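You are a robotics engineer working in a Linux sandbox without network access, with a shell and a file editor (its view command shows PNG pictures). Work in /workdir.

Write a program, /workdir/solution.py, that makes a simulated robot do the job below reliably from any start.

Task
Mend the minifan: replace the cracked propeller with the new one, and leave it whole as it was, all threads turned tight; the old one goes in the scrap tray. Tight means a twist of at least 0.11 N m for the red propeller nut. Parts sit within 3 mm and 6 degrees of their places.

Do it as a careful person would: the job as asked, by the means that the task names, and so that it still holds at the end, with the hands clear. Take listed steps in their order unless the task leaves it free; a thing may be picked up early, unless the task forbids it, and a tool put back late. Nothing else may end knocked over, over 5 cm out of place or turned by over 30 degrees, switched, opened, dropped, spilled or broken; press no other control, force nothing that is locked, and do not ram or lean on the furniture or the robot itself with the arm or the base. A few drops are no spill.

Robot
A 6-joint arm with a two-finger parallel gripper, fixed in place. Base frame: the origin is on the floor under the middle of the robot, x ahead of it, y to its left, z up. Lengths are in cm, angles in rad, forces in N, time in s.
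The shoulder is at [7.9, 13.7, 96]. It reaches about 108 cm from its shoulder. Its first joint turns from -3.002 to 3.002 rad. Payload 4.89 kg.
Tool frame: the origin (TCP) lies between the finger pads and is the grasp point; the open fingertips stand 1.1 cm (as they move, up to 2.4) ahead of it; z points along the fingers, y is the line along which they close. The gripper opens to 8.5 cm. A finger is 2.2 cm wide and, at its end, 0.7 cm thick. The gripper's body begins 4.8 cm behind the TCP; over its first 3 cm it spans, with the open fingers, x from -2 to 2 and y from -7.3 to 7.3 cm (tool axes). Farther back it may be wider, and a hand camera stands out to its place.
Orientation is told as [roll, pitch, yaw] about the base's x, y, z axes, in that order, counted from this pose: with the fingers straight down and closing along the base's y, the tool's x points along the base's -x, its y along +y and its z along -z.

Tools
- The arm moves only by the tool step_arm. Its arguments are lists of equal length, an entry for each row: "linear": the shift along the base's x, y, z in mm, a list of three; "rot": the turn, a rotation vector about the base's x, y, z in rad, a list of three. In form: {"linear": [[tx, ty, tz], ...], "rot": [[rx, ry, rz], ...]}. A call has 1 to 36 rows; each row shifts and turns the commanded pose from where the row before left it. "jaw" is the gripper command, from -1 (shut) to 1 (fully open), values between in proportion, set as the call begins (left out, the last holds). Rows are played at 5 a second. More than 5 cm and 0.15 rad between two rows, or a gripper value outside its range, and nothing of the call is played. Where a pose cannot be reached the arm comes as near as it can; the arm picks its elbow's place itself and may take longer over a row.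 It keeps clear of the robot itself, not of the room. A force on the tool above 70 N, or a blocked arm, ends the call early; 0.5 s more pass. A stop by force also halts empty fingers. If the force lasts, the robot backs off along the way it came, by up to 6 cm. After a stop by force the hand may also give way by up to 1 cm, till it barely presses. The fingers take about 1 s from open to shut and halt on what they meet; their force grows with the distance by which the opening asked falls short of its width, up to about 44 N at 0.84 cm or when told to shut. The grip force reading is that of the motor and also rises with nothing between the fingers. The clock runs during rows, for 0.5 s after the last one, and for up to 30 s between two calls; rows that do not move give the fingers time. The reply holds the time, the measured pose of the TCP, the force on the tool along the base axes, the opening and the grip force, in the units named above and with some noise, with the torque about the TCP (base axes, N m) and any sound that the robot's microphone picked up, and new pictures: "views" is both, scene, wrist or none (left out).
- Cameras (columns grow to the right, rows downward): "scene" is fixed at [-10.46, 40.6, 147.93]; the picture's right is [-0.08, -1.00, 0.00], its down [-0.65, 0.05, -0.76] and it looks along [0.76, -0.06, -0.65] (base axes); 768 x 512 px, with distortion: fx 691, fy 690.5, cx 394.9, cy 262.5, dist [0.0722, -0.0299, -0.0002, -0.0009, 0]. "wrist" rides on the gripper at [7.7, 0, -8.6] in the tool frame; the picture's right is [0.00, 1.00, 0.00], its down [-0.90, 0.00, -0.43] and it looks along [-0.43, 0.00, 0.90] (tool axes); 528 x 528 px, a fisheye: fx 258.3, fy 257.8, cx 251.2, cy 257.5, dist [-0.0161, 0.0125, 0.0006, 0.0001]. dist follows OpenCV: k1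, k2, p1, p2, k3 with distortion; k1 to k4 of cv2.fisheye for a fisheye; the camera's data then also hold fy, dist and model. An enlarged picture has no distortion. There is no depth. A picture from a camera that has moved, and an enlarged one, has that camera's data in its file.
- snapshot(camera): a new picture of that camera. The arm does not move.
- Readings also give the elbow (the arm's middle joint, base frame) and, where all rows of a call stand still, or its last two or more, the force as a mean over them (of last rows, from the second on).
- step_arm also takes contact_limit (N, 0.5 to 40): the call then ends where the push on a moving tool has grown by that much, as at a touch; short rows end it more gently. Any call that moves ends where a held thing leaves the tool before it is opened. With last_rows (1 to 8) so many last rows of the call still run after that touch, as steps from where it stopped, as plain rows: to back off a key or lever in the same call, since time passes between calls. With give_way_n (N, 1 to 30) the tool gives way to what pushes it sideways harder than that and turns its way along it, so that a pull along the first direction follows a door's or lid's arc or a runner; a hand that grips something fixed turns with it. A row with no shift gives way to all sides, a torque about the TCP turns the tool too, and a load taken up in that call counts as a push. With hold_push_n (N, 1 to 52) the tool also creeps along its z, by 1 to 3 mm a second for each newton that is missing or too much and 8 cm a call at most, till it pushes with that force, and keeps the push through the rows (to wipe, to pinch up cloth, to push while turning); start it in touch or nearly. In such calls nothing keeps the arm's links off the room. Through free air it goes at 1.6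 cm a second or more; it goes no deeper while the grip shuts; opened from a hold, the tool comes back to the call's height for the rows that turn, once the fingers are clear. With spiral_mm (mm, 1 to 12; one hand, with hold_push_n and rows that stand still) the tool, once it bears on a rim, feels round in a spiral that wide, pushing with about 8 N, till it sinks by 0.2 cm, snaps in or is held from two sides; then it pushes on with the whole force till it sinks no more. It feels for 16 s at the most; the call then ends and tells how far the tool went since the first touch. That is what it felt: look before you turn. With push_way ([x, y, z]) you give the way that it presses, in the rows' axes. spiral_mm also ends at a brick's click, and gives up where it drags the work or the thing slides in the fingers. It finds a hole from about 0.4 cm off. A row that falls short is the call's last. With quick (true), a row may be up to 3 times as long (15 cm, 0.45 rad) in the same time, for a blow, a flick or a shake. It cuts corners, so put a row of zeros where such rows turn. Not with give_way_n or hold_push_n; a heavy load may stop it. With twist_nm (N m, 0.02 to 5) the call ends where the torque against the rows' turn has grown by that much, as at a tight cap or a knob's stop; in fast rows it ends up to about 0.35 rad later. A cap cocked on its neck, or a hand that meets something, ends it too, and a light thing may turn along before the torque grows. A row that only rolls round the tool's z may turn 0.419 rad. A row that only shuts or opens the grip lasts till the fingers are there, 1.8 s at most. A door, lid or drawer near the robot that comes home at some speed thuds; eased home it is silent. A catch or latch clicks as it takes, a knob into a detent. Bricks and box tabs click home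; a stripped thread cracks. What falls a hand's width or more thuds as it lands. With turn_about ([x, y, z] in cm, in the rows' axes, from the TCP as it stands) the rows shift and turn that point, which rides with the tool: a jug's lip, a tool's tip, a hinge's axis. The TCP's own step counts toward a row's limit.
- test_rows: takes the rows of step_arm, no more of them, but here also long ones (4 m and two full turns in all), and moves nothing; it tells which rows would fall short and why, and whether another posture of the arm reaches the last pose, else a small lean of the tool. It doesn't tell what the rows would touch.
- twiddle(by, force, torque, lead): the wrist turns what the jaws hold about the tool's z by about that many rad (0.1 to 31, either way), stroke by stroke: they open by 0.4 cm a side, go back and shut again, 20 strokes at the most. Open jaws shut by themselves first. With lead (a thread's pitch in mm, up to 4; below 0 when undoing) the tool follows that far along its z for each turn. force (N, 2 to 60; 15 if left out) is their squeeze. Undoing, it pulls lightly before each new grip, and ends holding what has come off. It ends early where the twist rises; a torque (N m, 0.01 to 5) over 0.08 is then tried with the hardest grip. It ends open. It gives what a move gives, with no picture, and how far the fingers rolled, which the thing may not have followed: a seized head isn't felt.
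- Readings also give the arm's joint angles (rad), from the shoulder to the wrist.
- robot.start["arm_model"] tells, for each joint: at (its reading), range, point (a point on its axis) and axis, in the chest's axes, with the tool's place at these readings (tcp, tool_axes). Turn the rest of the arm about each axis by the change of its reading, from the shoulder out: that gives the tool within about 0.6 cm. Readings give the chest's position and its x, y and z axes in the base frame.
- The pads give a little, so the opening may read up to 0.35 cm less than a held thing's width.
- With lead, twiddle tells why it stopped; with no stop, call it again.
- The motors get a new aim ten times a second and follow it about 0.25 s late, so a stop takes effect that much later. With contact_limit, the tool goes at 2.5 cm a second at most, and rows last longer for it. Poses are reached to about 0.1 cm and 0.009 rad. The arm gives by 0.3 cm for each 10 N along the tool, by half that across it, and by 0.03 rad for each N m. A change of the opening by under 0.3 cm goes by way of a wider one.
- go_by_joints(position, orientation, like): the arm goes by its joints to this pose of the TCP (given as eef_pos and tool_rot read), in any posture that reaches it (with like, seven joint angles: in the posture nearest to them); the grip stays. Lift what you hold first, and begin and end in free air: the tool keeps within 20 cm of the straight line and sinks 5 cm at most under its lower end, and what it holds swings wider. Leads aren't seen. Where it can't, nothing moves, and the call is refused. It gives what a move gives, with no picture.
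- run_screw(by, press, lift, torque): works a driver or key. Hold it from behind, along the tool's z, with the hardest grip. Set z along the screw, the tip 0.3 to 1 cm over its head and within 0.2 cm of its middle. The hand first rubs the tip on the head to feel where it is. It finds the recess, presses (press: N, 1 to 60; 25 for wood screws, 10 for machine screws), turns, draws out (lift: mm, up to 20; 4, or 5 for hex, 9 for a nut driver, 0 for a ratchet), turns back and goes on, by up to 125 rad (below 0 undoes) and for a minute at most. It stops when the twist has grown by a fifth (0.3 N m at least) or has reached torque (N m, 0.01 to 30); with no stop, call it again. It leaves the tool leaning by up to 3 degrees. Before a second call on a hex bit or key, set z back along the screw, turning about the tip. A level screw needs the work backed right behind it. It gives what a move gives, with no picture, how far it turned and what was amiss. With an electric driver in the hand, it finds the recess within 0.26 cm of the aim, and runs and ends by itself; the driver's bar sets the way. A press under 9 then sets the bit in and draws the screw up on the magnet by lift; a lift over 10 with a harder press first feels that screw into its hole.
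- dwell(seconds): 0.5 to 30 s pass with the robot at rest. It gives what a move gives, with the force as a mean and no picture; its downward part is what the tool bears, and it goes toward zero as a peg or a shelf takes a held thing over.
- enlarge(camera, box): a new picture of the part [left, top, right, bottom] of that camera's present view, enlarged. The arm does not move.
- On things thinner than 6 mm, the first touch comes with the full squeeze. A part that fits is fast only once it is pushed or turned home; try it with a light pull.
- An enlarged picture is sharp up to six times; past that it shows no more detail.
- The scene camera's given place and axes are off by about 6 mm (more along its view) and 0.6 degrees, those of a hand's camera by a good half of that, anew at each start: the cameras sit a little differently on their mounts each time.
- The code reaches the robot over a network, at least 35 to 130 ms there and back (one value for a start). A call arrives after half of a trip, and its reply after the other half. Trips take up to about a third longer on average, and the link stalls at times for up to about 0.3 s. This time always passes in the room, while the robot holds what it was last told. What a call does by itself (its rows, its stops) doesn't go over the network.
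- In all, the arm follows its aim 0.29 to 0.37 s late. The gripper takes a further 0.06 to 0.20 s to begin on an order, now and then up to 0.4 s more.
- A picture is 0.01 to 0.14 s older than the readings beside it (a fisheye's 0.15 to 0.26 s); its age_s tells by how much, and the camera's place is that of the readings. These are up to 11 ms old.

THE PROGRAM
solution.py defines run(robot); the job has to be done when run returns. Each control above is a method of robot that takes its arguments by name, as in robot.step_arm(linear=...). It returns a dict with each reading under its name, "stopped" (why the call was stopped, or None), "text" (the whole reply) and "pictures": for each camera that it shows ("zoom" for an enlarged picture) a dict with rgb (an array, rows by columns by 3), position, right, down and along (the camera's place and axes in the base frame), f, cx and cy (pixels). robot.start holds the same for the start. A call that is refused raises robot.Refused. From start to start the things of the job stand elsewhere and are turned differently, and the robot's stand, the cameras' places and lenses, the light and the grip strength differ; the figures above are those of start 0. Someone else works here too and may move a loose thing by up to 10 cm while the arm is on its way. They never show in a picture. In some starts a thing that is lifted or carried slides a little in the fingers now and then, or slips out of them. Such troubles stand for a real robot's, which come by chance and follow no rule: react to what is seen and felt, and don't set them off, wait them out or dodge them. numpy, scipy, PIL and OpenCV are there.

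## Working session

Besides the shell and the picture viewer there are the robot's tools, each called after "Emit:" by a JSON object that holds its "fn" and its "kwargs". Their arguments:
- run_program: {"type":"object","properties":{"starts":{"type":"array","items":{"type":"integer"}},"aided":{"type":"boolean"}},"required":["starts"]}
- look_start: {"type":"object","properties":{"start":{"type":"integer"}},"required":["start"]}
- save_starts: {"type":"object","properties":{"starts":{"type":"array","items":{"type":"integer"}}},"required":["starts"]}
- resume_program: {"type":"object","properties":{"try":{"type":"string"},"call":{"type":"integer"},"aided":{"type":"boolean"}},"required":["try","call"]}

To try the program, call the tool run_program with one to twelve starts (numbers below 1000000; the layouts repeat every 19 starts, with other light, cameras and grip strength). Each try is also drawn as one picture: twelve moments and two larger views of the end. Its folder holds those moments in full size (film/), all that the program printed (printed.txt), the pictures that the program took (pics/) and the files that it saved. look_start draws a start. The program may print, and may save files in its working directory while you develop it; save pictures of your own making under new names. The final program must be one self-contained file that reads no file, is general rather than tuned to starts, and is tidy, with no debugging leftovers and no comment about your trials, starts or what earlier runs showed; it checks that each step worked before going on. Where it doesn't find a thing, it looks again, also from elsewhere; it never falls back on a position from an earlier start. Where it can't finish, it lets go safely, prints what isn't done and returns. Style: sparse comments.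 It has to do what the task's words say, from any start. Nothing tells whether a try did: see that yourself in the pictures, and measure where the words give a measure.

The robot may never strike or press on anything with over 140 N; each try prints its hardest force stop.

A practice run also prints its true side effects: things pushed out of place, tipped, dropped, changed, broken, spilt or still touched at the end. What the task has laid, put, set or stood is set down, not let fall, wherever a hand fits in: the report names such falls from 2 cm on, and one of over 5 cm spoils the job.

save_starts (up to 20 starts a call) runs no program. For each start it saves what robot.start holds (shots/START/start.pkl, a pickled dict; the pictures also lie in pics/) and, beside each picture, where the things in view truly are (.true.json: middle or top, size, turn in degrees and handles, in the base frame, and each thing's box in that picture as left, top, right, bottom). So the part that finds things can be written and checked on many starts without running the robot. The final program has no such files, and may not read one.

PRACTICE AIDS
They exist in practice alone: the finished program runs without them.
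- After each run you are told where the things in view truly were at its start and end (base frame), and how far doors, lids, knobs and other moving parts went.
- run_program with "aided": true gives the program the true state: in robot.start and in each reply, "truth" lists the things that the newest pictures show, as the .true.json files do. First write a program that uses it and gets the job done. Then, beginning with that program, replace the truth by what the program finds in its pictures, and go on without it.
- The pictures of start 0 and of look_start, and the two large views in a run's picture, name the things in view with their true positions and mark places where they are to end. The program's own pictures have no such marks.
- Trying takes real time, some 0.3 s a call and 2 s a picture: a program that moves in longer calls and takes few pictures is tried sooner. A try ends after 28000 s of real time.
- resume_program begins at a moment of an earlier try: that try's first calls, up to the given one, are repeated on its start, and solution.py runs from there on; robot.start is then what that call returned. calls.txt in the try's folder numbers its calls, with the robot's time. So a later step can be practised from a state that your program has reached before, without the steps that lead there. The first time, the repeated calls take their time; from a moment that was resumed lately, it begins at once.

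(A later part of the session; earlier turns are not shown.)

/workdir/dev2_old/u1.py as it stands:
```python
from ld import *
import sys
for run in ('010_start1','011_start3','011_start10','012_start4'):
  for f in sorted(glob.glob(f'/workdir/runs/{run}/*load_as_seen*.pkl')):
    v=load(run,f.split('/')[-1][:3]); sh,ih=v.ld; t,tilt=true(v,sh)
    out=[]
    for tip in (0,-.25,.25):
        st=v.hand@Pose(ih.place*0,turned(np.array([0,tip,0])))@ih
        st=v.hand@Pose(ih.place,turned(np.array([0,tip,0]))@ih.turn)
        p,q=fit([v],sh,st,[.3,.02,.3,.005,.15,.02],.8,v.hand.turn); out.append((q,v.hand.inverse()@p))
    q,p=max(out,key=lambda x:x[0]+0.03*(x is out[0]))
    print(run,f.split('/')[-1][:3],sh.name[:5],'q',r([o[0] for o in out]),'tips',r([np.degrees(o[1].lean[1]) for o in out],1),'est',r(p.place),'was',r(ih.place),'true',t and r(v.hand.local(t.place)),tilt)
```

```bash
cd /workdir/dev2 && sed -n 1,380p p3_job.py
```

```text
# ---------------------------------------------------------------- the job

SEATS = {GUARD: 3.2, NUT: 1.0, OLD: -0.9, NEW: -0.9}     # heights of the parts' tops over the shaft's tip
THREAD, PITCH = 0.6, 0.1
PIVOTS = 10.4           # the knobs of the fan's stand are this far from its axis
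TRAY_FLOOR = 0.4
STROKE = 2.8            # the hand rolls this far to either side
LEANS = (-0.6, 0.95)    # the hand can lean this far about the fingers' line before it meets the board
TIGHT = 0.2             # N m; the task asks for 0.11 at least
PRESS = 10              # N; keeps the fan from turning along with the nut
WIDE = 8.5
ATTEMPTS = 10           # in a row without getting further


def opening_for(shape):
    return shape.width + 1.6


def grip_on(shape, bite, tip=0.0):
    """The hand's pose in the frame of a thing that it holds, tipped about the fingers' line."""
    return Pose(-UP * bite) @ tipped(tip) @ Pose(UP * (finger_reach(shape.width) - max(abs(tip) - LEANS[1], 0)))


def best_rest(shape, in_hand):
    """The best tilt at which the hand can lay a thing down (inf for none), and the hand's lean for it."""
    angle = np.arctan2(in_hand.axis[0], in_hand.axis[2])
    for rest in shape.rests:
        if LEANS[0] - 0.1 < wrap(rest - angle) < LEANS[1] + 0.1:
            return abs(rest), np.clip(wrap(rest - angle), *LEANS)
    return np.inf, np.clip(-angle, *LEANS)


class Job:
    def __init__(self, robot):
        self.robot, self.arm = robot, Arm(robot)
        self.tuning = Tuning(np.zeros(6))
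        self.first_view = View(robot.start['pictures']['wrist'], self.tuning, self.arm.pose)
        self.poses = {}                 # where the things lie, as far as known
        self.placed = set()             # the parts that are where they are to end
        self.load = self.in_hand = None
        self.board = self.halves = self.clutter = self.fan = self.blades = None

    # ------------------------------------------------------------ seeing

    def look(self, place=None, radius=np.inf, past_load=True):
        """A wrist picture, enlarged around a place where that much fits in."""
        hand, first = self.arm.pose, self.first_view
        point = first.hand(hand.local(hand.place if place is None else place))
        half = max(44, first.picture['f'] * (radius + 1) / np.linalg.norm(point - first.camera.place))
        if half > 150:
            picture = self.robot.snapshot(camera='wrist')['pictures']['wrist']
        else:
            middle = np.clip(first.project(point), half, len(first.light) - half)
            box = [int(edge) for edge in (*(middle - half), *(middle + half))]
            picture = self.robot.enlarge(camera='wrist', box=box)['pictures']['zoom']
        load = (self.load, hand @ self.in_hand) if self.load and past_load else None
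        return View(picture, self.tuning, hand, self.arm.width, load)

    def over(self, place, height, turn=0.0, lean=0.0):
        """The hand's pose over a place, turned from its easiest yaw and leaning about the fingers' line."""
        return Pose.of(flat(place) + UP * height, self.arm.bearing(place) + turn) @ tipped(lean)

    def knob_guesses(self):
        """Places that look like the guard's knob: in the scene camera's picture, then all around."""
        height = self.first_view.hand.place[2]
        view = View(self.robot.snapshot(camera='scene')['pictures']['scene'], Tuning(np.zeros(6)))
        for bearing in (0.0, 0.9, 0.0, -0.9, None):
            guesses = candidates([view], GUARD, self.arm.pivot + [25, 0, 0], 100, np.arange(45, height, 3), 12)
            fits = ranked(fit([view], GUARD, guess, STANDING, 1.0) for guess in guesses)
            yield from (pose.place for pose, support in fits[:2] if support > 0.3)
            if bearing is not None:
                self.arm.move(self.over(self.arm.pivot + 55 * heading(bearing), height), rest=3)
                view = self.look()

    def find_guard(self):
        """Finds the guard from above; gives its pose and the last picture."""
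        for guess in self.knob_guesses():
            height, views = max(self.first_view.hand.place[2], guess[2] + 20), []
            self.arm.shift(UP * (height - self.arm.aim.place[2]), jaw=jaw(WIDE))
            out = heading(self.arm.bearing(guess))
            for offset in (12 * np.cross(out, UP) - 8 * out, -3 * out):
                self.arm.move(self.over(guess + offset, height), rest=3)
                views.append(self.look())
            for pose in candidates(views, GUARD, guess, 18, np.arange(guess[2] - 15, height - 5)):
                pose, support = fit(views, GUARD, pose, STANDING, 1.0)
                if support > 0.55:
                    return pose, views[-1]
        raise Mishap('the fan is not found')

    def survey(self):
        guard, overview = self.find_guard()
        knob = guard.place
        around = np.array([circle(radius) for radius in (14, 17, 20)]) + knob - UP * (SEATS[GUARD] + FAN.height)
        self.tuning.wood = np.nanmedian(overview.sample(overview.blueness, around))
        self.tuning.blue = np.nanmedian(overview.sample(overview.blueness, circle(1)[None] + knob))
        views = []
        for rise, turn, lean in ((12, 0, 0), (4.5, 1.5, 0.4), (4.5, 1.5, -0.25), (4.5, 0, 0), (4.5, -1.5, -0.25),
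                                 (4.5, -1.5, 0.4)):
            self.arm.move(self.over(knob, knob[2] + rise, turn, lean), rest=4)
            views.append(self.look(knob, KNOB.radius))
            knob = fit(views[-1:], KNOB, Pose(knob), LYING, 1.5)[0].place
        knob, quality = calibrate(views, knob)
        if quality < 0.6:
            self.tuning.mount = np.zeros(6)
            raise Mishap('the pictures of the knob do not agree')
        self.fan = knob - UP * SEATS[GUARD]
        self.poses = {shape: Pose(self.fan + UP * SEATS[shape]) for shape in (GUARD, NUT)}
        self.board, self.halves, self.clutter = find_board(overview, self.fan)
        for shape in (NEW, TRAY):
            pose, support = self.spot_on_board([overview], shape)
            if support > 0.55:
                self.poses[shape] = pose

    def guesses(self, views, shape, heights):
        """Upright poses near the board that look like a thing, with its bottom at some heights over it."""
        found = candidates(views, shape, self.board.place, self.halves[0] + 15,
                           self.board.place[2] + shape.height + heights, 5)
        margin = 0 if shape is TRAY else 12
        return [pose for pose in found if abs(self.board.local(pose.place)[1]) < self.halves[1] + margin]

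    def spot_on_board(self, views, shape):
        fits = [fit(views, shape, guess, LYING, 1.2) for guess in self.guesses(views, shape, np.zeros(1))]
        return ranked([*fits, (None, 0)])[0]

    def close_views(self, shape, pose):
        views = []
        for turn in (-0.7, 0.7):
            self.travel(self.over(pose.place, max(self.ceiling, pose(shape.points)[:, 2].max() + 6), turn))
            views.append(self.look(pose.place, shape.radius + 2))
        return views

    def inspect(self, shape, guess):
        """Fits a thing's whole pose to two close views."""
        views = self.close_views(shape, guess)
        pose, support = fit_any_way_up(views, shape, guess)
        if pose.tilt < 0.12:
            return fit(views, shape, Pose.of(pose.place, pose.yaw), STANDING, 0.6)
        return pose, support

    def sweep(self):
        """Looks from several places along the board; gives the views so far from the second on."""
        views, height = [], max(self.ceiling, self.fan[2] + 16)
        self.lift(max(height - self.arm.aim.place[2], 0))
        stations = self.board(np.outer([-0.6, -0.2, 0.2, 0.6], [self.halves[0], 0, 0]))
        for station in sorted(stations, key=lambda place: span(place, self.arm.aim.place)):
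            self.travel(self.over(station - 3 * heading(self.arm.bearing(station)), height), WIDE)
            views.append(self.look())
            if len(views) > 1:
                yield views

    def search(self, shape):
        tried = []
        for views in self.sweep():
            fan, support = self.spot_on_board(views, FAN)
            if support > 0.4:
                self.move_fan(fan.place, 0 if shape is FAN else 0.6)
            if shape in (FAN, TRAY):
                pose, support = self.spot_on_board(views, shape)
                if support > 0.5:
                    return pose
                continue
            guesses = self.guesses(views, shape, np.arange(-1.5, FAN.height + 3, 1.5))
            for guess, support in ranked(fit_any_way_up(views, shape, guess) for guess in guesses[:3]):
                if support > 0.4 and all(span(guess.place, place) > 1.5 for place in tried):
                    tried.append(guess.place)
                    pose, support = self.inspect(shape, guess)
                    if support > 0.58:
                        return pose
        raise Mishap(f'the {shape.name} is not found')

    def pose_of(self, shape):
        if shape not in self.poses:
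            self.poses[shape] = self.search(shape)
        return self.poses[shape]

    def confirm(self, shape):
        """Looks from here whether a thing is still where it was, and refines its pose."""
        pose = self.poses.pop(shape)
        pose, support = fit([self.look(pose.place, shape.radius)], shape, pose, LYING, 1.0)
        if support < 0.5:
            raise Mishap(f'the {shape.name} is not where it was')
        self.poses[shape] = pose
        return pose

    def move_fan(self, place, noise):
        """Takes note of a new place of the fan and of what is on its shaft."""
        shift = flat(place - self.fan)
        if np.linalg.norm(shift) > noise:
            self.poses = {shape: pose.shifted(shift * self.on_shaft(pose)) for shape, pose in self.poses.items()}
            self.fan = self.fan + shift

    def confirm_fan(self):
        for _ in range(2):
            self.travel(self.over(self.fan, self.ceiling), WIDE)
            pose, support = fit([self.look()], FAN, Pose(self.fan), LYING, 1.2)
            if support > 0.35:
                return self.move_fan(pose.place, 0.15)
            self.search(FAN)
        raise Mishap('the fan is not seen well')

    def on_shaft(self, pose):
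        return span(pose.place, self.fan) < 0.8 and pose.tilt < 0.3 and pose.place[2] > self.fan[2] - 2

    # ------------------------------------------------------------ finding room

    @property
    def ceiling(self):
        """The height at which the hand and its load pass over everything."""
        top = max([self.fan[2] + SEATS[NUT], *(pose(shape.points)[:, 2].max() for shape, pose in self.poses.items())])
        hang = -(self.in_hand(self.load.points) @ self.arm.aim.turn[2]).min() if self.load else 0
        return max(self.fan[2] + 7.3, top + max(hang + 0.8, 3.9))

    def posts(self, besides):
        """The things around as upright posts: the middle of the top and a radius."""
        pivots = np.outer([-1, 1], self.board.turn[:, 0]) * (PIVOTS - 0.6)
        groups = [(circle(8.2, 72) + self.fan - UP * 0.6, 0.35), (pivots + self.fan - UP, 1.2), ([self.fan], 0.4),
                  ([self.fan - UP * 3.4], 1.5), ([self.fan - UP * 9.7], 7.5)]
        for shape, pose in self.poses.items():
            if shape is not besides:
                groups += [(pose(shape.points), 0.2), ([pose(-UP * shape.height)], 0.6 * shape.radius)]
        return np.vstack([np.c_[places, np.full(len(places), radius)] for places, radius in groups])

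    def clearance(self, hand, shape, posts):
        """The hand's least distance from the posts, the board and whatever stands behind the board."""
        balls = hand_balls(opening_for(shape))
        centres, radii = hand(balls[:, :3]), balls[:, 3]
        offsets = centres[:, None] - posts[:, :3]
        aside = np.maximum(span(offsets, 0) - posts[:, 3], 0)
        _, across, up = self.board.local(centres).T
        behind = self.halves[1] + 4 + 0.3 * up + across * np.sign(self.board.local(self.arm.pivot)[1])
        floor = np.where(radii > 1, up, np.inf)
        return np.min([np.hypot(aside, np.maximum(offsets[..., 2], 0)).min(1), behind, floor] - radii)

    def easiest(self, shape, hands, costs):
        """Of several poses, the one where the hand has room, is within reach, and is least rolled and tilted."""
        posts = self.posts(shape)
        room = np.array([min(self.clearance(hand, shape, posts), 1.2) for hand in hands])
        slack = np.array([self.arm.slack(hand(UP * 3), hand.axis) for hand in hands])
        roll = np.abs([wrap(hand.yaw - self.arm.bearing(hand.place)) for hand in hands])
        costs = (np.array(costs) - room - 5 * np.minimum(np.minimum(room, slack), 0) + 0.25 * roll + 9 * (roll > 2.6)
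                 + 1.5 * np.square([hand.tilt for hand in hands]))
        best = np.argmin(costs)
        if min(room[best], slack[best]) < -0.6:
            raise Mishap(f'the hand cannot get at the {shape.name}')
        return hands[best]

    def turns_about(self, pose):
        bearing = self.arm.bearing(pose.place)
        return [Pose.of(pose.place, bearing + turn, pose.lean) for turn in np.arange(-16, 16) * np.pi / 16]

    def hand_on(self, shape, pose):
        """The best way to take a thing as it lies."""
        hands, costs = [], []
        for end, bite in zip((pose, shape.flipped(pose)), shape.bites):
            for tip in (0, -0.3, 0.3, -0.45, 0.45, -0.6, 0.6, 0.8, 0.95, -1.3, 1.3, -1.6, 1.6):
                depth = bite - 0.9 * abs(np.sin(tip))
                for hand in [turn @ grip_on(shape, depth, tip) for turn in self.turns_about(end)]:
                    rest, _ = best_rest(shape, hand.inverse() @ pose)
                    if depth > 0.28 and hand.tilt < 1.1 and rest < np.inf:
                        hands.append(hand)
                        costs.append(min(1.5 * tip ** 2, 1.4) + 0.6 * (tip != 0) + 3 * rest)
        if not hands:
            raise Mishap(f'the {shape.name} lies so that it cannot be taken')
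        return self.easiest(shape, hands, costs)

    def hand_for(self, spot):
        """The hand's pose that lays the load on a spot; on its side, it is laid with its top toward the arm."""
        lean = tipped(best_rest(self.load, self.in_hand)[1])
        points = (lean @ self.in_hand)(self.load.points)
        grip = lean.shifted(-flat(points.mean(0)) - UP * points[:, 2].min())
        hands, out = [turn @ grip for turn in self.turns_about(Pose(spot))], heading(self.arm.bearing(spot))
        return self.easiest(self.load, hands, [3 * max((hand @ self.in_hand).axis @ out, -0.3) for hand in hands])

    def room_at(self, shape, spots):
        """How clear of the board's edge and of other things a thing is at some spots."""
        posts = np.vstack([self.posts(shape), np.c_[self.clutter, np.zeros(len(self.clutter))], [*self.fan, PIVOTS]])
        needed = np.maximum(shape.radius, np.where(posts[:, 2] > self.board.place[2] + 7, 4.5, 3))
        return np.min([np.min(self.halves - np.abs(self.board.local(spots)[:, :2]), 1) - 2 - 0.35 * shape.radius,
                       np.min(span(spots[:, None], posts[:, :3]) - posts[:, 3] - needed, 1),
                       self.arm.slack(flat(spots) + UP * (self.fan[2] + 7.3)) + 0.5], 0)

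    def free_spot(self, shape):
        spots = ground(self.board.place, self.halves[0], 0.7, self.board.place[2]).reshape(-1, 3)
        spots = spots[np.abs(self.board.local(spots)[:, 1]) < self.halves[1]]
        room = self.room_at(shape, spots)
        if room.max() < -1:
            raise Mishap(f'there is no room for the {shape.name}')
        return spots[np.argmax(np.minimum(room, 4) - 0.02 * span(spots, self.arm.aim.place))]

    # ------------------------------------------------------------ handling

    def check_load(self):
        if self.load and self.arm.width < self.load.width - 0.9:
            shape, self.load = self.load, None
            raise Mishap(f'the {shape.name} slipped out of the fingers')

    def go(self, goal, step=4.5, **options):
        """Moves the hand; tells whether it came there without a touch."""
        arrived = self.arm.move(goal, step, **options)
        self.check_load()
        if not arrived and 'contact_limit' not in options:
            raise Mishap('the arm was stopped on its way')
        return arrived

    def lift(self, height, step=4.5, **options):
        return self.go(self.arm.aim.shifted(UP * height), step, **options)

    def travel(self, goal, opening=None):
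        """Goes over the top of everything to a pose and comes to rest there."""
        options = {} if self.load or opening is None else {'jaw': jaw(opening)}
        height = max(self.ceiling, goal.place[2])
        if span(goal.place, self.arm.aim.place) > 1:
            if self.arm.aim.place[2] < self.ceiling - 0.3:
                self.lift(self.ceiling - self.arm.aim.place[2])
            if goal.place[2] < height - 0.3:
                self.go(goal.shifted(UP * (height - goal.place[2])), rest=1, **options)
        if goal.place[2] > self.ceiling - 0.3:
            self.go(goal, rest=3, **options)
        elif not self.go(goal, rest=3, contact_limit=10, **options):
            self.lift(2)
            raise Mishap('the hand met something on its way down')

    def grasp(self, shape):
        for _ in range(3):
            pose = self.pose_of(shape)
            hand = self.hand_on(shape, pose)
            self.travel(hand @ Pose(UP * 3), opening_for(shape))
            if span(self.confirm(shape).place, pose.place) < 0.7:
                break
        seen = self.poses.pop(shape)
        hand = hand.shifted(seen.place - pose.place)
        self.go(hand @ Pose(UP * 2.2))
        if not self.go(hand, 0.5, contact_limit=6) and hand.local(self.arm.pose.place)[2] > 0.25:
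            self.go(hand @ Pose(UP * 3))
            raise Mishap(f'the fingers met something over the {shape.name}')
        self.arm.grip(0)
        self.load, self.in_hand = shape, self.arm.pose.inverse() @ seen
        self.in_hand.place[1] = 0
        if abs(self.arm.width - shape.width) > 0.4:
            self.release()
            del self.poses[shape]
            raise Mishap(f'the fingers missed the {shape.name}')

    def check_slide(self):
        """Looks at the load and takes note if it has swung or slid in the fingers."""
        hand = self.arm.pose
        known = hand @ self.in_hand
        view = self.look(known.place, self.load.radius, past_load=False)
        swings = [hand @ Pose(self.in_hand.place) @ tipped(angle) @ Pose(np.zeros(3), self.in_hand.turn)
                  for angle in (0, -0.3, 0.3, -0.6, 0.6)]
        slid, support = fit([view], self.load, known, SLID, 0.8, hand.turn)
        swung, better = ranked(fit([view], self.load, swing, SWUNG, 0.8, hand.turn) for swing in swings)[0]
        if better > max(support + 0.08, 0.6) and swung.axis @ known.axis < np.cos(0.08):
            self.in_hand = hand.inverse() @ swung
        elif support > 0.5 and np.linalg.norm(slid.place - known.place) > 0.15:
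            self.in_hand = hand.inverse() @ slid

    def release(self):
        shape, self.load = self.load, None
        self.poses[shape] = self.arm.pose @ self.in_hand
        self.arm.grip(opening_for(shape))
        self.go(self.arm.aim @ Pose(UP * 3), rest=3)

    def pull_is_resisted(self):
        """Pulls lightly at the load; comes back if it holds."""
        start = self.arm.aim
        resisted = not self.lift(0.6, 0.1, rest=2, contact_limit=3)
        if resisted:
            self.go(start)
        return resisted

    def regrip_nut(self, roll, height):
        """Takes the nut on the shaft anew, with the hand rolled that far and the nut's top at that height."""
        hand = Pose.of(flat(self.fan) + UP * height, self.arm.aim.yaw) @ grip_on(NUT, NUT.bites[0])
        self.arm.grip(opening_for(NUT))
        self.arm.move(hand)
        self.arm.roll_to(roll)
        self.arm.grip(0)
```

```bash
cd /workdir/dev2 && sed -n 381,800p p3_job.py
```

```text
        self.in_hand = Pose(UP * (height - self.arm.pose.place[2]))
        self.check_load()

    def unscrew(self):
        top = self.arm.pose(self.in_hand.place)
        self.move_fan(top, 0)
        for stroke in range(12):
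            self.regrip_nut(-STROKE, top[2] + min(stroke * PITCH * STROKE / np.pi, THREAD))
            loosened = 0 if stroke else 1.0
            if loosened:
                self.arm.spin(loosened, 0.08, press=PRESS)
            self.arm.spin(2 * STROKE - loosened, 0.4, PITCH)
            if not self.pull_is_resisted():
                return
        self.release()
        raise Mishap('the nut does not come off')

    def fetch(self, shape):
        """Takes a thing and lifts it clear."""
        self.grasp(shape)
        pose = self.arm.pose @ self.in_hand
        points = pose(shape.points)
        overlap = PIVOTS + 1 - np.min(span(points, self.fan), initial=np.inf, where=points[:, 2] < self.fan[2])
        if self.on_shaft(pose):
            if shape is NUT:
                self.unscrew()
            self.lift(4.2 if shape.period else 1.6, 0.6)
        elif overlap > 0 and span(pose.place, self.fan) > FAN.radius:
            self.lift(0.6)
            self.go(self.arm.aim.shifted(overlap * unit(flat(pose.place - self.fan)) + UP * min(overlap, 2)), 1)
        self.lift(max(self.ceiling - self.arm.aim.place[2], 0), 3)

    def set_down(self, spot):
        """Lowers the load till it bears on something, and lets go if that is at the spot."""
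        self.travel(self.hand_for(spot).shifted(UP * 3.5))
        self.check_slide()
        shape, hand = self.load, self.hand_for(spot)
        self.go(hand.shifted(UP * 3.2))
        touched = not (self.go(hand.shifted(UP * 0.8), 0.5, contact_limit=5) and self.lift(-2.2, 0.2, contact_limit=4))
        if not touched or self.arm.pose.place[2] > hand.place[2] + 1 + 0.1 * shape.radius:
            self.clutter = np.vstack([self.clutter, spot])
            raise Mishap(f'the {shape.name} did not come to stand where it should')
        self.release()
        self.poses[shape] = hand @ self.in_hand
        self.confirm(shape)

    def put_aside(self, shape):
        pose = self.pose_of(shape)
        if pose.tilt > 0.15 or self.room_at(shape, pose.place[None])[0] < -2:
            self.fetch(shape)
            self.set_down(self.free_spot(shape))

    def bring_to_fan(self, shape, turn=0.0):
        """Holds a part just over the fan, on its axis."""
        self.fetch(shape)
        self.require_upright()
        across = heading(self.arm.bearing(self.fan) + np.pi / 2)
        across *= np.sign(across @ (self.arm.aim.place - self.fan) + 1e-6)
        self.travel(self.over(self.fan + across * (FAN.radius + shape.radius + 1), self.ceiling))
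        fan, support = fit([self.look()], FAN, Pose(self.fan), LYING, 1.2)
        if support < 0.3 or span(fan.place, self.fan) > 0.6:
            raise Mishap('the fan is not where it was')
        top = self.fan + UP * (shape.height + (1.7 if shape is GUARD else 1.2))
        for last in (False, True):
            yaw = self.arm.bearing(self.fan) + self.in_hand.yaw + turn
            if shape is NEW:
                yaw += wrap(self.blades - yaw, shape.period)
            hand = Pose.of(top, yaw) @ self.in_hand.inverse()
            self.travel(hand)
            if not last:
                self.check_slide()
                self.require_upright()
        return hand

    def require_upright(self):
        if self.in_hand.tilt > 0.06:
            raise Mishap(f'the {self.load.name} hangs askew in the fingers')

    def gap(self):
        """How far the load is over its seat."""
        return self.arm.pose(self.in_hand.place)[2] - self.fan[2] - SEATS[self.load]

    def lower(self, hand, gap, step, force):
        """Lowers the load along the axis to that gap; tells whether it touched on the way."""
        drop = hand(self.in_hand.place)[2] - self.fan[2] - SEATS[self.load] - gap
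        return not self.go(hand.shifted(-UP * drop), step, contact_limit=force)

    def feel_for_shaft(self):
        self.arm.follow([self.arm.aim] * 3, hold_push_n=6, spiral_mm=4)
        self.check_load()

    def confirm_seated(self, shape, leeway):
        """Checks from two sides that a part sits upright on the fan's axis at its height."""
        seat = Pose.of(self.fan + UP * SEATS[shape], self.poses.pop(shape).yaw)
        pose, support = self.inspect(shape, seat)
        self.confirm_fan()
        if support > 0.5:
            self.poses[shape] = pose
        if (support < 0.5 or pose.tilt > 0.1 or span(pose.place, self.fan) > 0.35
                or abs(pose.place[2] - seat.place[2]) > leeway):
            raise Mishap(f'the {shape.name} is not on its seat')
        self.placed.add(shape)

    # ------------------------------------------------------------ the steps

    def uncover_old(self):
        self.put_aside(GUARD)
        self.put_aside(NUT)
        self.confirm_fan()
        view, seat = self.look(self.fan, OLD.radius), self.fan + UP * SEATS[OLD]
        self.poses[OLD], _ = ranked(fit([view], OLD, Pose.of(seat, yaw), LYING, 1.0) for yaw in OLD.yaws(0.2))[0]
        self.blades = self.poses[OLD].yaw

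    def scrap_old(self):
        tray = self.pose_of(TRAY).place
        self.fetch(OLD)
        self.travel(self.over(tray + 4 * heading(self.arm.bearing(tray)), self.ceiling))
        self.set_down(flat(self.confirm(TRAY).place) + UP * (self.board.place[2] + TRAY_FLOOR))
        self.placed.add(OLD)

    def mount_new(self):
        hand = self.bring_to_fan(NEW)
        touched = self.lower(hand, -0.8, 0.3, 6)
        if self.gap() > 0.7:
            self.feel_for_shaft()
            touched = self.lower(self.arm.aim, -0.8, 0.3, 8)
        if not touched or self.gap() > 0.7:
            raise Mishap('the new propeller does not slide onto the shaft')
        self.release()
        self.confirm_seated(NEW, 0.3)

    def start_nut(self):
        hand = self.bring_to_fan(NUT, STROKE)
        self.lower(hand, -0.3, 0.1, 3)
        for feel in (False, True):
            if feel:
                self.lift(-1.2, 0.1, contact_limit=3)
                self.arm.spin(2 * STROKE, 0.14, about=self.arm.aim @ self.in_hand)
                self.feel_for_shaft()
            self.arm.spin(-2 * STROKE, 0.14, about=self.arm.aim @ self.in_hand, hold_push_n=4, twist_nm=0.12)
            if self.pull_is_resisted():
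                self.release()
                self.poses[NUT] = Pose(self.fan + UP * (SEATS[NUT] + THREAD - PITCH))
                return self.move_fan(self.confirm(NUT).place, 0)
        raise Mishap('the nut does not catch the thread')

    def snug(self):
        """Turns on in small steps while the twist grows; tells whether the nut got tight."""
        twists = [0, 0]
        self.arm.shift(-UP * GIVE * PRESS)
        while self.arm.reading['joint angles'][6] < STROKE + 0.1 and np.median(twists[-3:]) < TIGHT:
            if len(twists) > 30 or len(twists) > 9 and np.mean(twists[-4:]) < 0.06:
                break
            self.arm.spin(-0.03, 0.1)
            twists.append(self.arm.twist)
        self.arm.shift(UP * GIVE * PRESS)
        return np.median(twists[-3:]) >= TIGHT

    def tighten_nut(self):
        self.grasp(NUT)
        for _ in range(12):
            self.regrip_nut(STROKE, self.fan[2] + SEATS[NUT] + 0.15)
            if not self.arm.spin(-2 * STROKE, 0.2, PITCH, PRESS, twist_nm=0.09) and self.snug():
                self.release()
                return self.confirm_seated(NUT, 0.3)
        self.release()
        raise Mishap('the nut does not get tight')

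    def mount_guard(self):
        hand = self.bring_to_fan(GUARD)
        self.lower(hand, -0.6, 0.15, 12)
        if self.gap() > 0.7:
            raise Mishap('the guard does not go onto the fan')
        self.release()
        self.confirm_seated(GUARD, 0.25)

    def free_hand(self):
        if self.load:
            self.set_down(self.free_spot(self.load))

    def mend(self):
        """Does what is left of the job."""
        self.free_hand()
        if self.board is None:
            self.survey()
        if self.blades is None:
            self.uncover_old()
        if OLD not in self.placed:
            self.scrap_old()
        if NEW not in self.placed:
            self.pose_of(NEW)
            self.confirm_fan()
            self.mount_new()
        if NUT not in self.placed:
            self.start_nut()
            self.tighten_nut()
        if GUARD not in self.placed:
            self.mount_guard()

    def withdraw(self):
        """Sets down what the hand still holds and takes the hand away."""
        self.free_hand()
        if self.board is not None:
            self.travel(self.over(self.fan - 15 * heading(self.arm.bearing(self.fan)), self.ceiling + 12), WIDE)

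    def persist(self, action):
        """Repeats an action till it goes through, or gets no further."""
        failures = []
        while failures.count(len(self.placed)) < ATTEMPTS:
            try:
                return action()
            except (Mishap, self.robot.Refused) as mishap:
                print(f'Trying again: {mishap}.')
                failures.append(len(self.placed))


def run(robot):
    job = Job(robot)
    job.persist(job.mend)
    job.persist(job.withdraw)
    aims = {OLD: 'the cracked propeller is not in the scrap tray', NEW: 'the new propeller is not on',
            NUT: 'the nut is not tight', GUARD: 'the guard is not on'}
    undone = [words for shape, words in aims.items() if shape not in job.placed]
    print(f"Not done: {'; '.join(undone)}." if undone else 'The minifan is mended.')
```

```bash
cd /workdir && ls runs && cut -c1-200 runs/014_start5/printed.txt | head -90; cat dev2/ld.py dev2/u1.py
```

```text
002_start0
003_start0
004_start0
005_start0
006_start0
007_start0
008_start0
009_start0
010_start1
010_start2
011_start10
011_start3
012_start4
013_start5
014_start5
######## DROP guard -1 0 0.0
  31.9 travel<grasp n17 j [51.28,63.92,91.25] y0.78 e[-0.02,-0.06,0.05] F[-0.5,0.4,-0.6] T0.02 w6.03  
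  PIC 1 confirm<grasp
    fit confirm<grasp guard [51.29,63.9,87.19] moved [-0.01,-0.08,-0.0] tilt 0.0 q 0.94 ERR [-0.01,-0.1,-0.01] truetilt 0
  32.8 grasp<fetch n1  [51.33,63.85,90.44] y0.78 e[0.04,-0.05,0.04] F[-0.2,0.6,-0.2] T0.01 w6.03  
  34.5 grasp<fetch n5 c [51.2,63.84,88.38] y0.78 e[-0.09,-0.06,0.18] F[0.6,1.4,-0.2] T0.00 w6.03  
  36.6 grasp<fetch n1 j [51.16,63.88,88.33] y0.78 e[-0.12,-0.01,0.11] F[-3.0,1.8,0.2] T-0.02 w4.40  
  37.8 fetch<get n3  [51.25,63.73,89.98] y0.78 e[-0.03,-0.16,0.16] F[-0.2,0.5,-0.7] T0.02 w4.40  heard: pop
  38.7 fetch<get n1  [51.25,63.73,91.42] y0.78 e[-0.03,-0.14,0.09] F[-0.2,0.4,-1.2] T-0.02 w4.40  
  40.1 travel n4  [50.64,64.56,91.39] y0.80 e[0.04,-0.13,0.06] F[-0.1,0.0,-0.6] T0.03 w4.40  
  41.4  n1 j [50.64,64.56,91.4] y0.80 e[0.04,-0.11,0.06] F[0.6,-0.1,-0.2] T-0.02 w5.36  
  43.0  n5  [50.64,64.56,91.39] y0.80 e[0.04,-0.1,0.04] F[-0.1,0.0,0.0] T0.01 w5.36  
  44.7  n1 j [50.64,64.56,91.39] y0.80 e[0.03,-0.09,0.04] F[-0.5,-0.1,-0.3] T0.00 w0.00  
## landed [('small wire guard', [50.6, 65.0, 85.4], 6, -44.0), ('desk minifan', [51.3, 64.0, 78.4], 0, -45.0)]
  45.8 sweep<search n2  [50.6,64.66,100.11] y0.80 e[-0.01,0.02,0.12] F[-0.4,-0.3,0.0] T-0.03 w0.00  
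  47.5 travel<sweep n5 j [45.53,62.59,100.0] y0.83 e[-0.06,-0.11,0.01] F[0.5,0.3,0.7] T0.02 w8.52  
  PIC 2 sweep<search
  49.6 travel<sweep n7 j [56.11,52.25,100.07] y0.62 e[0.07,-0.06,0.08] F[0.4,0.0,-0.4] T0.01 w8.52  
  PIC 3 sweep<search
    fit spot_on_board<search fan [51.27,63.85,83.99] moved [0.22,0.03,0.0] tilt 0.0 q 0.54 ERR [-0.03,-0.15,-0.01] truetilt 0
    ANY search<pose_of guard [50.52,65.01,87.66] from [50.4,64.8,87.8] axis [-0.06,0.08,0.99] tilt 5.9 q 0.83 ERR [-0.08,0.01,-1.04] truetilt 6
    ANY search<pose_of guard [56.46,44.93,73.99] from [56.1,43.8,75.8] axis [-0.44,0.82,0.37] tilt 68.1 q 0.36 ERR [5.86,-20.07,-14.71] truetilt 6
    ANY search<pose_of guard [63.59,43.76,74.86] from [63.4,44.5,75.8] axis [-0.13,0.62,-0.77] tilt 140.6 q 0.40 ERR [12.99,-21.24,-13.84] truetilt 6
  61.3 travel<close_views n7  [50.48,65.13,94.05] y0.10 e[-0.04,0.12,0.17] F[0.7,0.8,0.8] T0.00 w8.52  
  PIC 4 close_views<inspect
  64.8 travel<close_views n14  [50.5,65.0,93.84] y1.50 e[-0.02,-0.01,-0.04] F[-1.0,-0.4,0.0] T-0.03 w8.52  
  PIC 5 close_views<inspect
    ANY inspect<search guard [50.52,65.09,87.53] from [50.5,65.0,87.7] axis [-0.06,0.09,0.99] tilt 6.1 q 0.86 ERR [-0.08,0.09,-1.17] truetilt 6
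    fit inspect<search guard [50.61,65.03,87.43] moved [0.09,-0.06,-0.09] tilt 0.0 q 0.60 ERR [0.01,0.03,-1.27] truetilt 6
  67.8 travel<grasp n9 j [50.65,65.07,91.4] y0.80 e[0.04,0.04,-0.04] F[0.3,-0.6,0.7] T-0.03 w6.06  
  PIC 6 confirm<grasp
    fit confirm<grasp guard [50.6,65.03,87.43] moved [-0.01,0.0,0.0] tilt 0.0 q 0.61 ERR [0.0,0.03,-1.27] truetilt 6
  68.8 grasp<fetch n1  [50.57,64.94,90.66] y0.80 e[-0.03,-0.09,0.02] F[0.4,-0.1,-0.2] T0.00 w6.06  
  70.4 grasp<fetch n5 c [50.54,65.02,88.46] y0.80 e[-0.06,-0.01,0.02] F[0.0,0.4,-0.6] T0.01 w6.06  
  72.5 grasp<fetch n1 j [50.58,65.01,88.6] y0.80 e[-0.02,-0.02,0.16] F[0.7,0.3,2.3] T0.00 w4.48  
  73.3 fetch<put_aside n1  [50.54,65.07,91.36] y0.80 e[-0.06,0.04,-0.01] F[-0.3,-0.2,-1.3] T0.02 w4.48  
  76.4 travel<set_down n6  [31.46,76.26,91.24] y1.08 e[-0.03,-0.13,-0.13] F[-0.8,0.7,-1.1] T0.01 w4.48  
  82.2 travel<set_down n6 c [31.37,76.63,81.85] y1.08 e[-0.12,0.24,-0.12] F[-0.3,0.1,-0.5] T0.00 w4.48  
  PIC 7 check_slide<set_down
    SLIDE guard [-0.22,-0.0,-1.59] tilt 25.5 was [0.03,0.0,-1.17] true [-0.05,-0.18,0.05] 6
  84.9 set_down<put_aside n8  [32.27,76.75,81.92] y0.49 e[-0.0,-0.08,0.07] F[-0.5,-1.0,-0.3] T0.03 w4.48  
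  86.1 set_down<put_aside n5 c [32.24,76.76,81.58] y0.49 e[-0.03,-0.07,2.13] F[-0.7,0.0,-0.7] T0.00 w4.45 row 3: the force on the tool  
Trying again: the guard did not come to stand where it should.
  87.7 travel<set_down n3  [32.23,76.64,91.38] y0.49 e[0.02,0.01,-0.17] F[0.4,-0.2,-1.0] T0.00 w4.45  
  90.3 travel<set_down n10  [40.72,81.1,91.43] y-0.35 e[0.0,0.09,-0.12] F[0.1,-0.3,-0.8] T0.02 w4.45  
  95.3 travel<set_down n6 c [40.74,81.07,82.19] y-0.35 e[0.02,0.06,0.04] F[0.1,0.1,-1.1] T-0.03 w4.45  
  PIC 8 check_slide<set_down
    SLIDE guard [-0.22,-0.0,-1.59] tilt 25.5 was [-0.22,-0.0,-1.59] true [-2.63,-0.14,2.3] 24
  96.5 set_down<free_hand n1  [40.76,81.01,81.88] y-0.35 e[0.04,0.0,0.03] F[-0.4,-1.1,-1.2] T0.01 w4.45  
  97.9 set_down<free_hand n5 c [40.68,80.95,81.18] y-0.35 e[-0.04,-0.06,1.73] F[-0.4,1.4,-0.4] T-0.01 w4.45 row 4: the force on the tool  
Trying again: the guard did not come to stand where it should.
  99.4 travel<set_down n3  [40.53,80.92,91.41] y-0.35 e[-0.19,-0.09,-0.13] F[0.3,-0.8,-1.7] T-0.01 w4.45  
 100.7 travel<set_down n3  [32.82,84.84,91.6] y-0.26 e[-0.07,0.02,0.06] F[-0.2,0.6,-0.6] T-0.02 w4.45  
 105.7 travel<set_down n6 c [33.05,85.22,82.16] y-0.25 e[0.0,-0.07,0.01] F[-0.1,-0.2,-1.5] T0.01 w4.45  
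  PIC 9 check_slide<set_down
    SLIDE guard [-0.22,-0.0,-1.59] tilt 25.5 was [-0.22,-0.0,-1.59] true [-2.27,-0.14,1.84] 20
 107.0 set_down<free_hand n1  [33.04,85.36,81.8] y-0.25 e[-0.01,0.07,-0.05] F[-0.3,0.5,-1.0] T-0.02 w4.45  
 108.3 set_down<free_hand n5 c [33.03,85.3,80.81] y-0.25 e[-0.02,0.01,1.36] F[-0.2,-1.2,-0.8] T0.01 w4.45 row 4: the force on the tool  
Trying again: the guard did not come to stand where it should.
 109.9 travel<set_down n3  [32.78,84.87,91.56] y-0.25 e[-0.11,0.05,0.01] F[0.1,-0.8,-1.0] T0.02 w4.45  
 113.4 travel<set_down n14  [34.28,69.46,91.49] y1.01 e[0.21,-0.0,-0.06] F[-0.2,-0.3,-1.2] T0.01 w4.45  
 118.4 travel<set_down n6 c [34.06,69.56,82.28] y1.01 e[-0.01,0.1,0.13] F[0.2,-0.1,-1.4] T-0.01 w4.45  
  PIC 10 check_slide<set_down
    SLIDE guard [-0.07,-0.01,-1.7] tilt 25.5 was [-0.22,-0.0,-1.59] true [-2.17,-0.09,1.76] 19
 119.6 set_down<free_hand n1  [34.07,69.42,82.03] y1.01 e[0.05,0.03,0.02] F[0.0,-0.7,-1.0] T0.01 w4.45  
 121.1 set_down<free_hand n5 c [34.08,69.45,80.75] y1.01 e[0.06,0.06,1.14] F[-0.1,0.6,-0.4] T0.00 w4.45 row 5: the force on the tool  
Trying again: the guard did not come to stand where it should.
## FAILED [('small wire guard', [33.5, 68.4, 77.7], 16, -32.0), ('desk minifan', [51.3, 64.0, 78.4], 0, -45.0)]
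import pickle,glob,cv2,numpy as np,time
from core import *
SH={x.name:x for x in (GUARD,NUT,OLD,NEW,TRAY,FAN,KNOB)}
N={'guard':'small wire guard','nut':'red propeller nut','cracked propeller':'cracked propeller','new propeller':'new propeller','fan':'desk minifan','scrap tray':'scrap tray'}
def load(run,n,past=False):
    f=glob.glob(f'/workdir/runs/{run}/{int(n):03d}_*.pkl')[0]
    d=pickle.load(open(f,'rb')); p=dict(d['picture']); p['rgb']=cv2.imdecode(p['rgb'],1)
    hand=Pose(*d['hand']); ld=d['load'] and (SH[d['load'][0]],Pose(*d['load'][1:]))
    v=View(p,Tuning(*d['tuning']),hand,d['width'],(ld[0],hand@ld[1]) if ld and past else None); v.d=d; v.ld=ld; v.f=f
    return v
def true(v,shape):
    t=v.d['truth'].get(N[shape.name])
    if t is None: return None,None
    y=np.radians(t['yaw']+45); c=np.r_[t['centre'][:2],t['foot_top_z'][1]]
    if shape.period: c=c-turned(UP*y)@[-.07,-.37,0]
    return Pose.of(c,y),t['tilt']
def r(x,n=2): return str(np.round(np.asarray(x,float),n).tolist()).replace(' ','')
def draw(v,items,size=528):
    im=v.picture['rgb'][...,::-1].copy(); s=size/im.shape[1]; im=cv2.resize(im,(size,int(im.shape[0]*s)))
    for sh,p,c in items:
        for x,y in v.project(p(sh.points)): 
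            if abs(x)<3000 and abs(y)<3000: cv2.circle(im,(int(x*s),int(y*s)),1,c,-1)
    return im
from ld import *
import sys
for run in ('011_start3','011_start10','012_start4'):
  for f in sorted(glob.glob(f'/workdir/runs/{run}/*load_as_seen*.pkl')):
    v=load(run,f.split('/')[-1][:3]); sh,ih=v.ld; t,tilt=true(v,sh); hand=v.hand; known=hand@ih
    swings=[hand @ Pose(ih.place) @ tipped(a) @ Pose(np.zeros(3), ih.turn) for a in (0,-.3,.3,-.6,.6)]
    slid,q=fit([v],sh,known,SLID,.8,hand.turn)
    sw,b=ranked(fit([v],sh,s,SWUNG,.8,hand.turn) for s in swings)[0]
    print(run,f.split('/')[-1][:3],sh.name[:5],'q %.2f b %.2f'%(q,b),'tip %.1f'%np.degrees((hand.inverse()@sw).lean[1]),'slid-known',r(hand.local(slid.place)-ih.place),'err',t and r(hand.local(slid.place)-hand.local(t.place)),'known err',t and r(ih.place-hand.local(t.place)),tilt)
```

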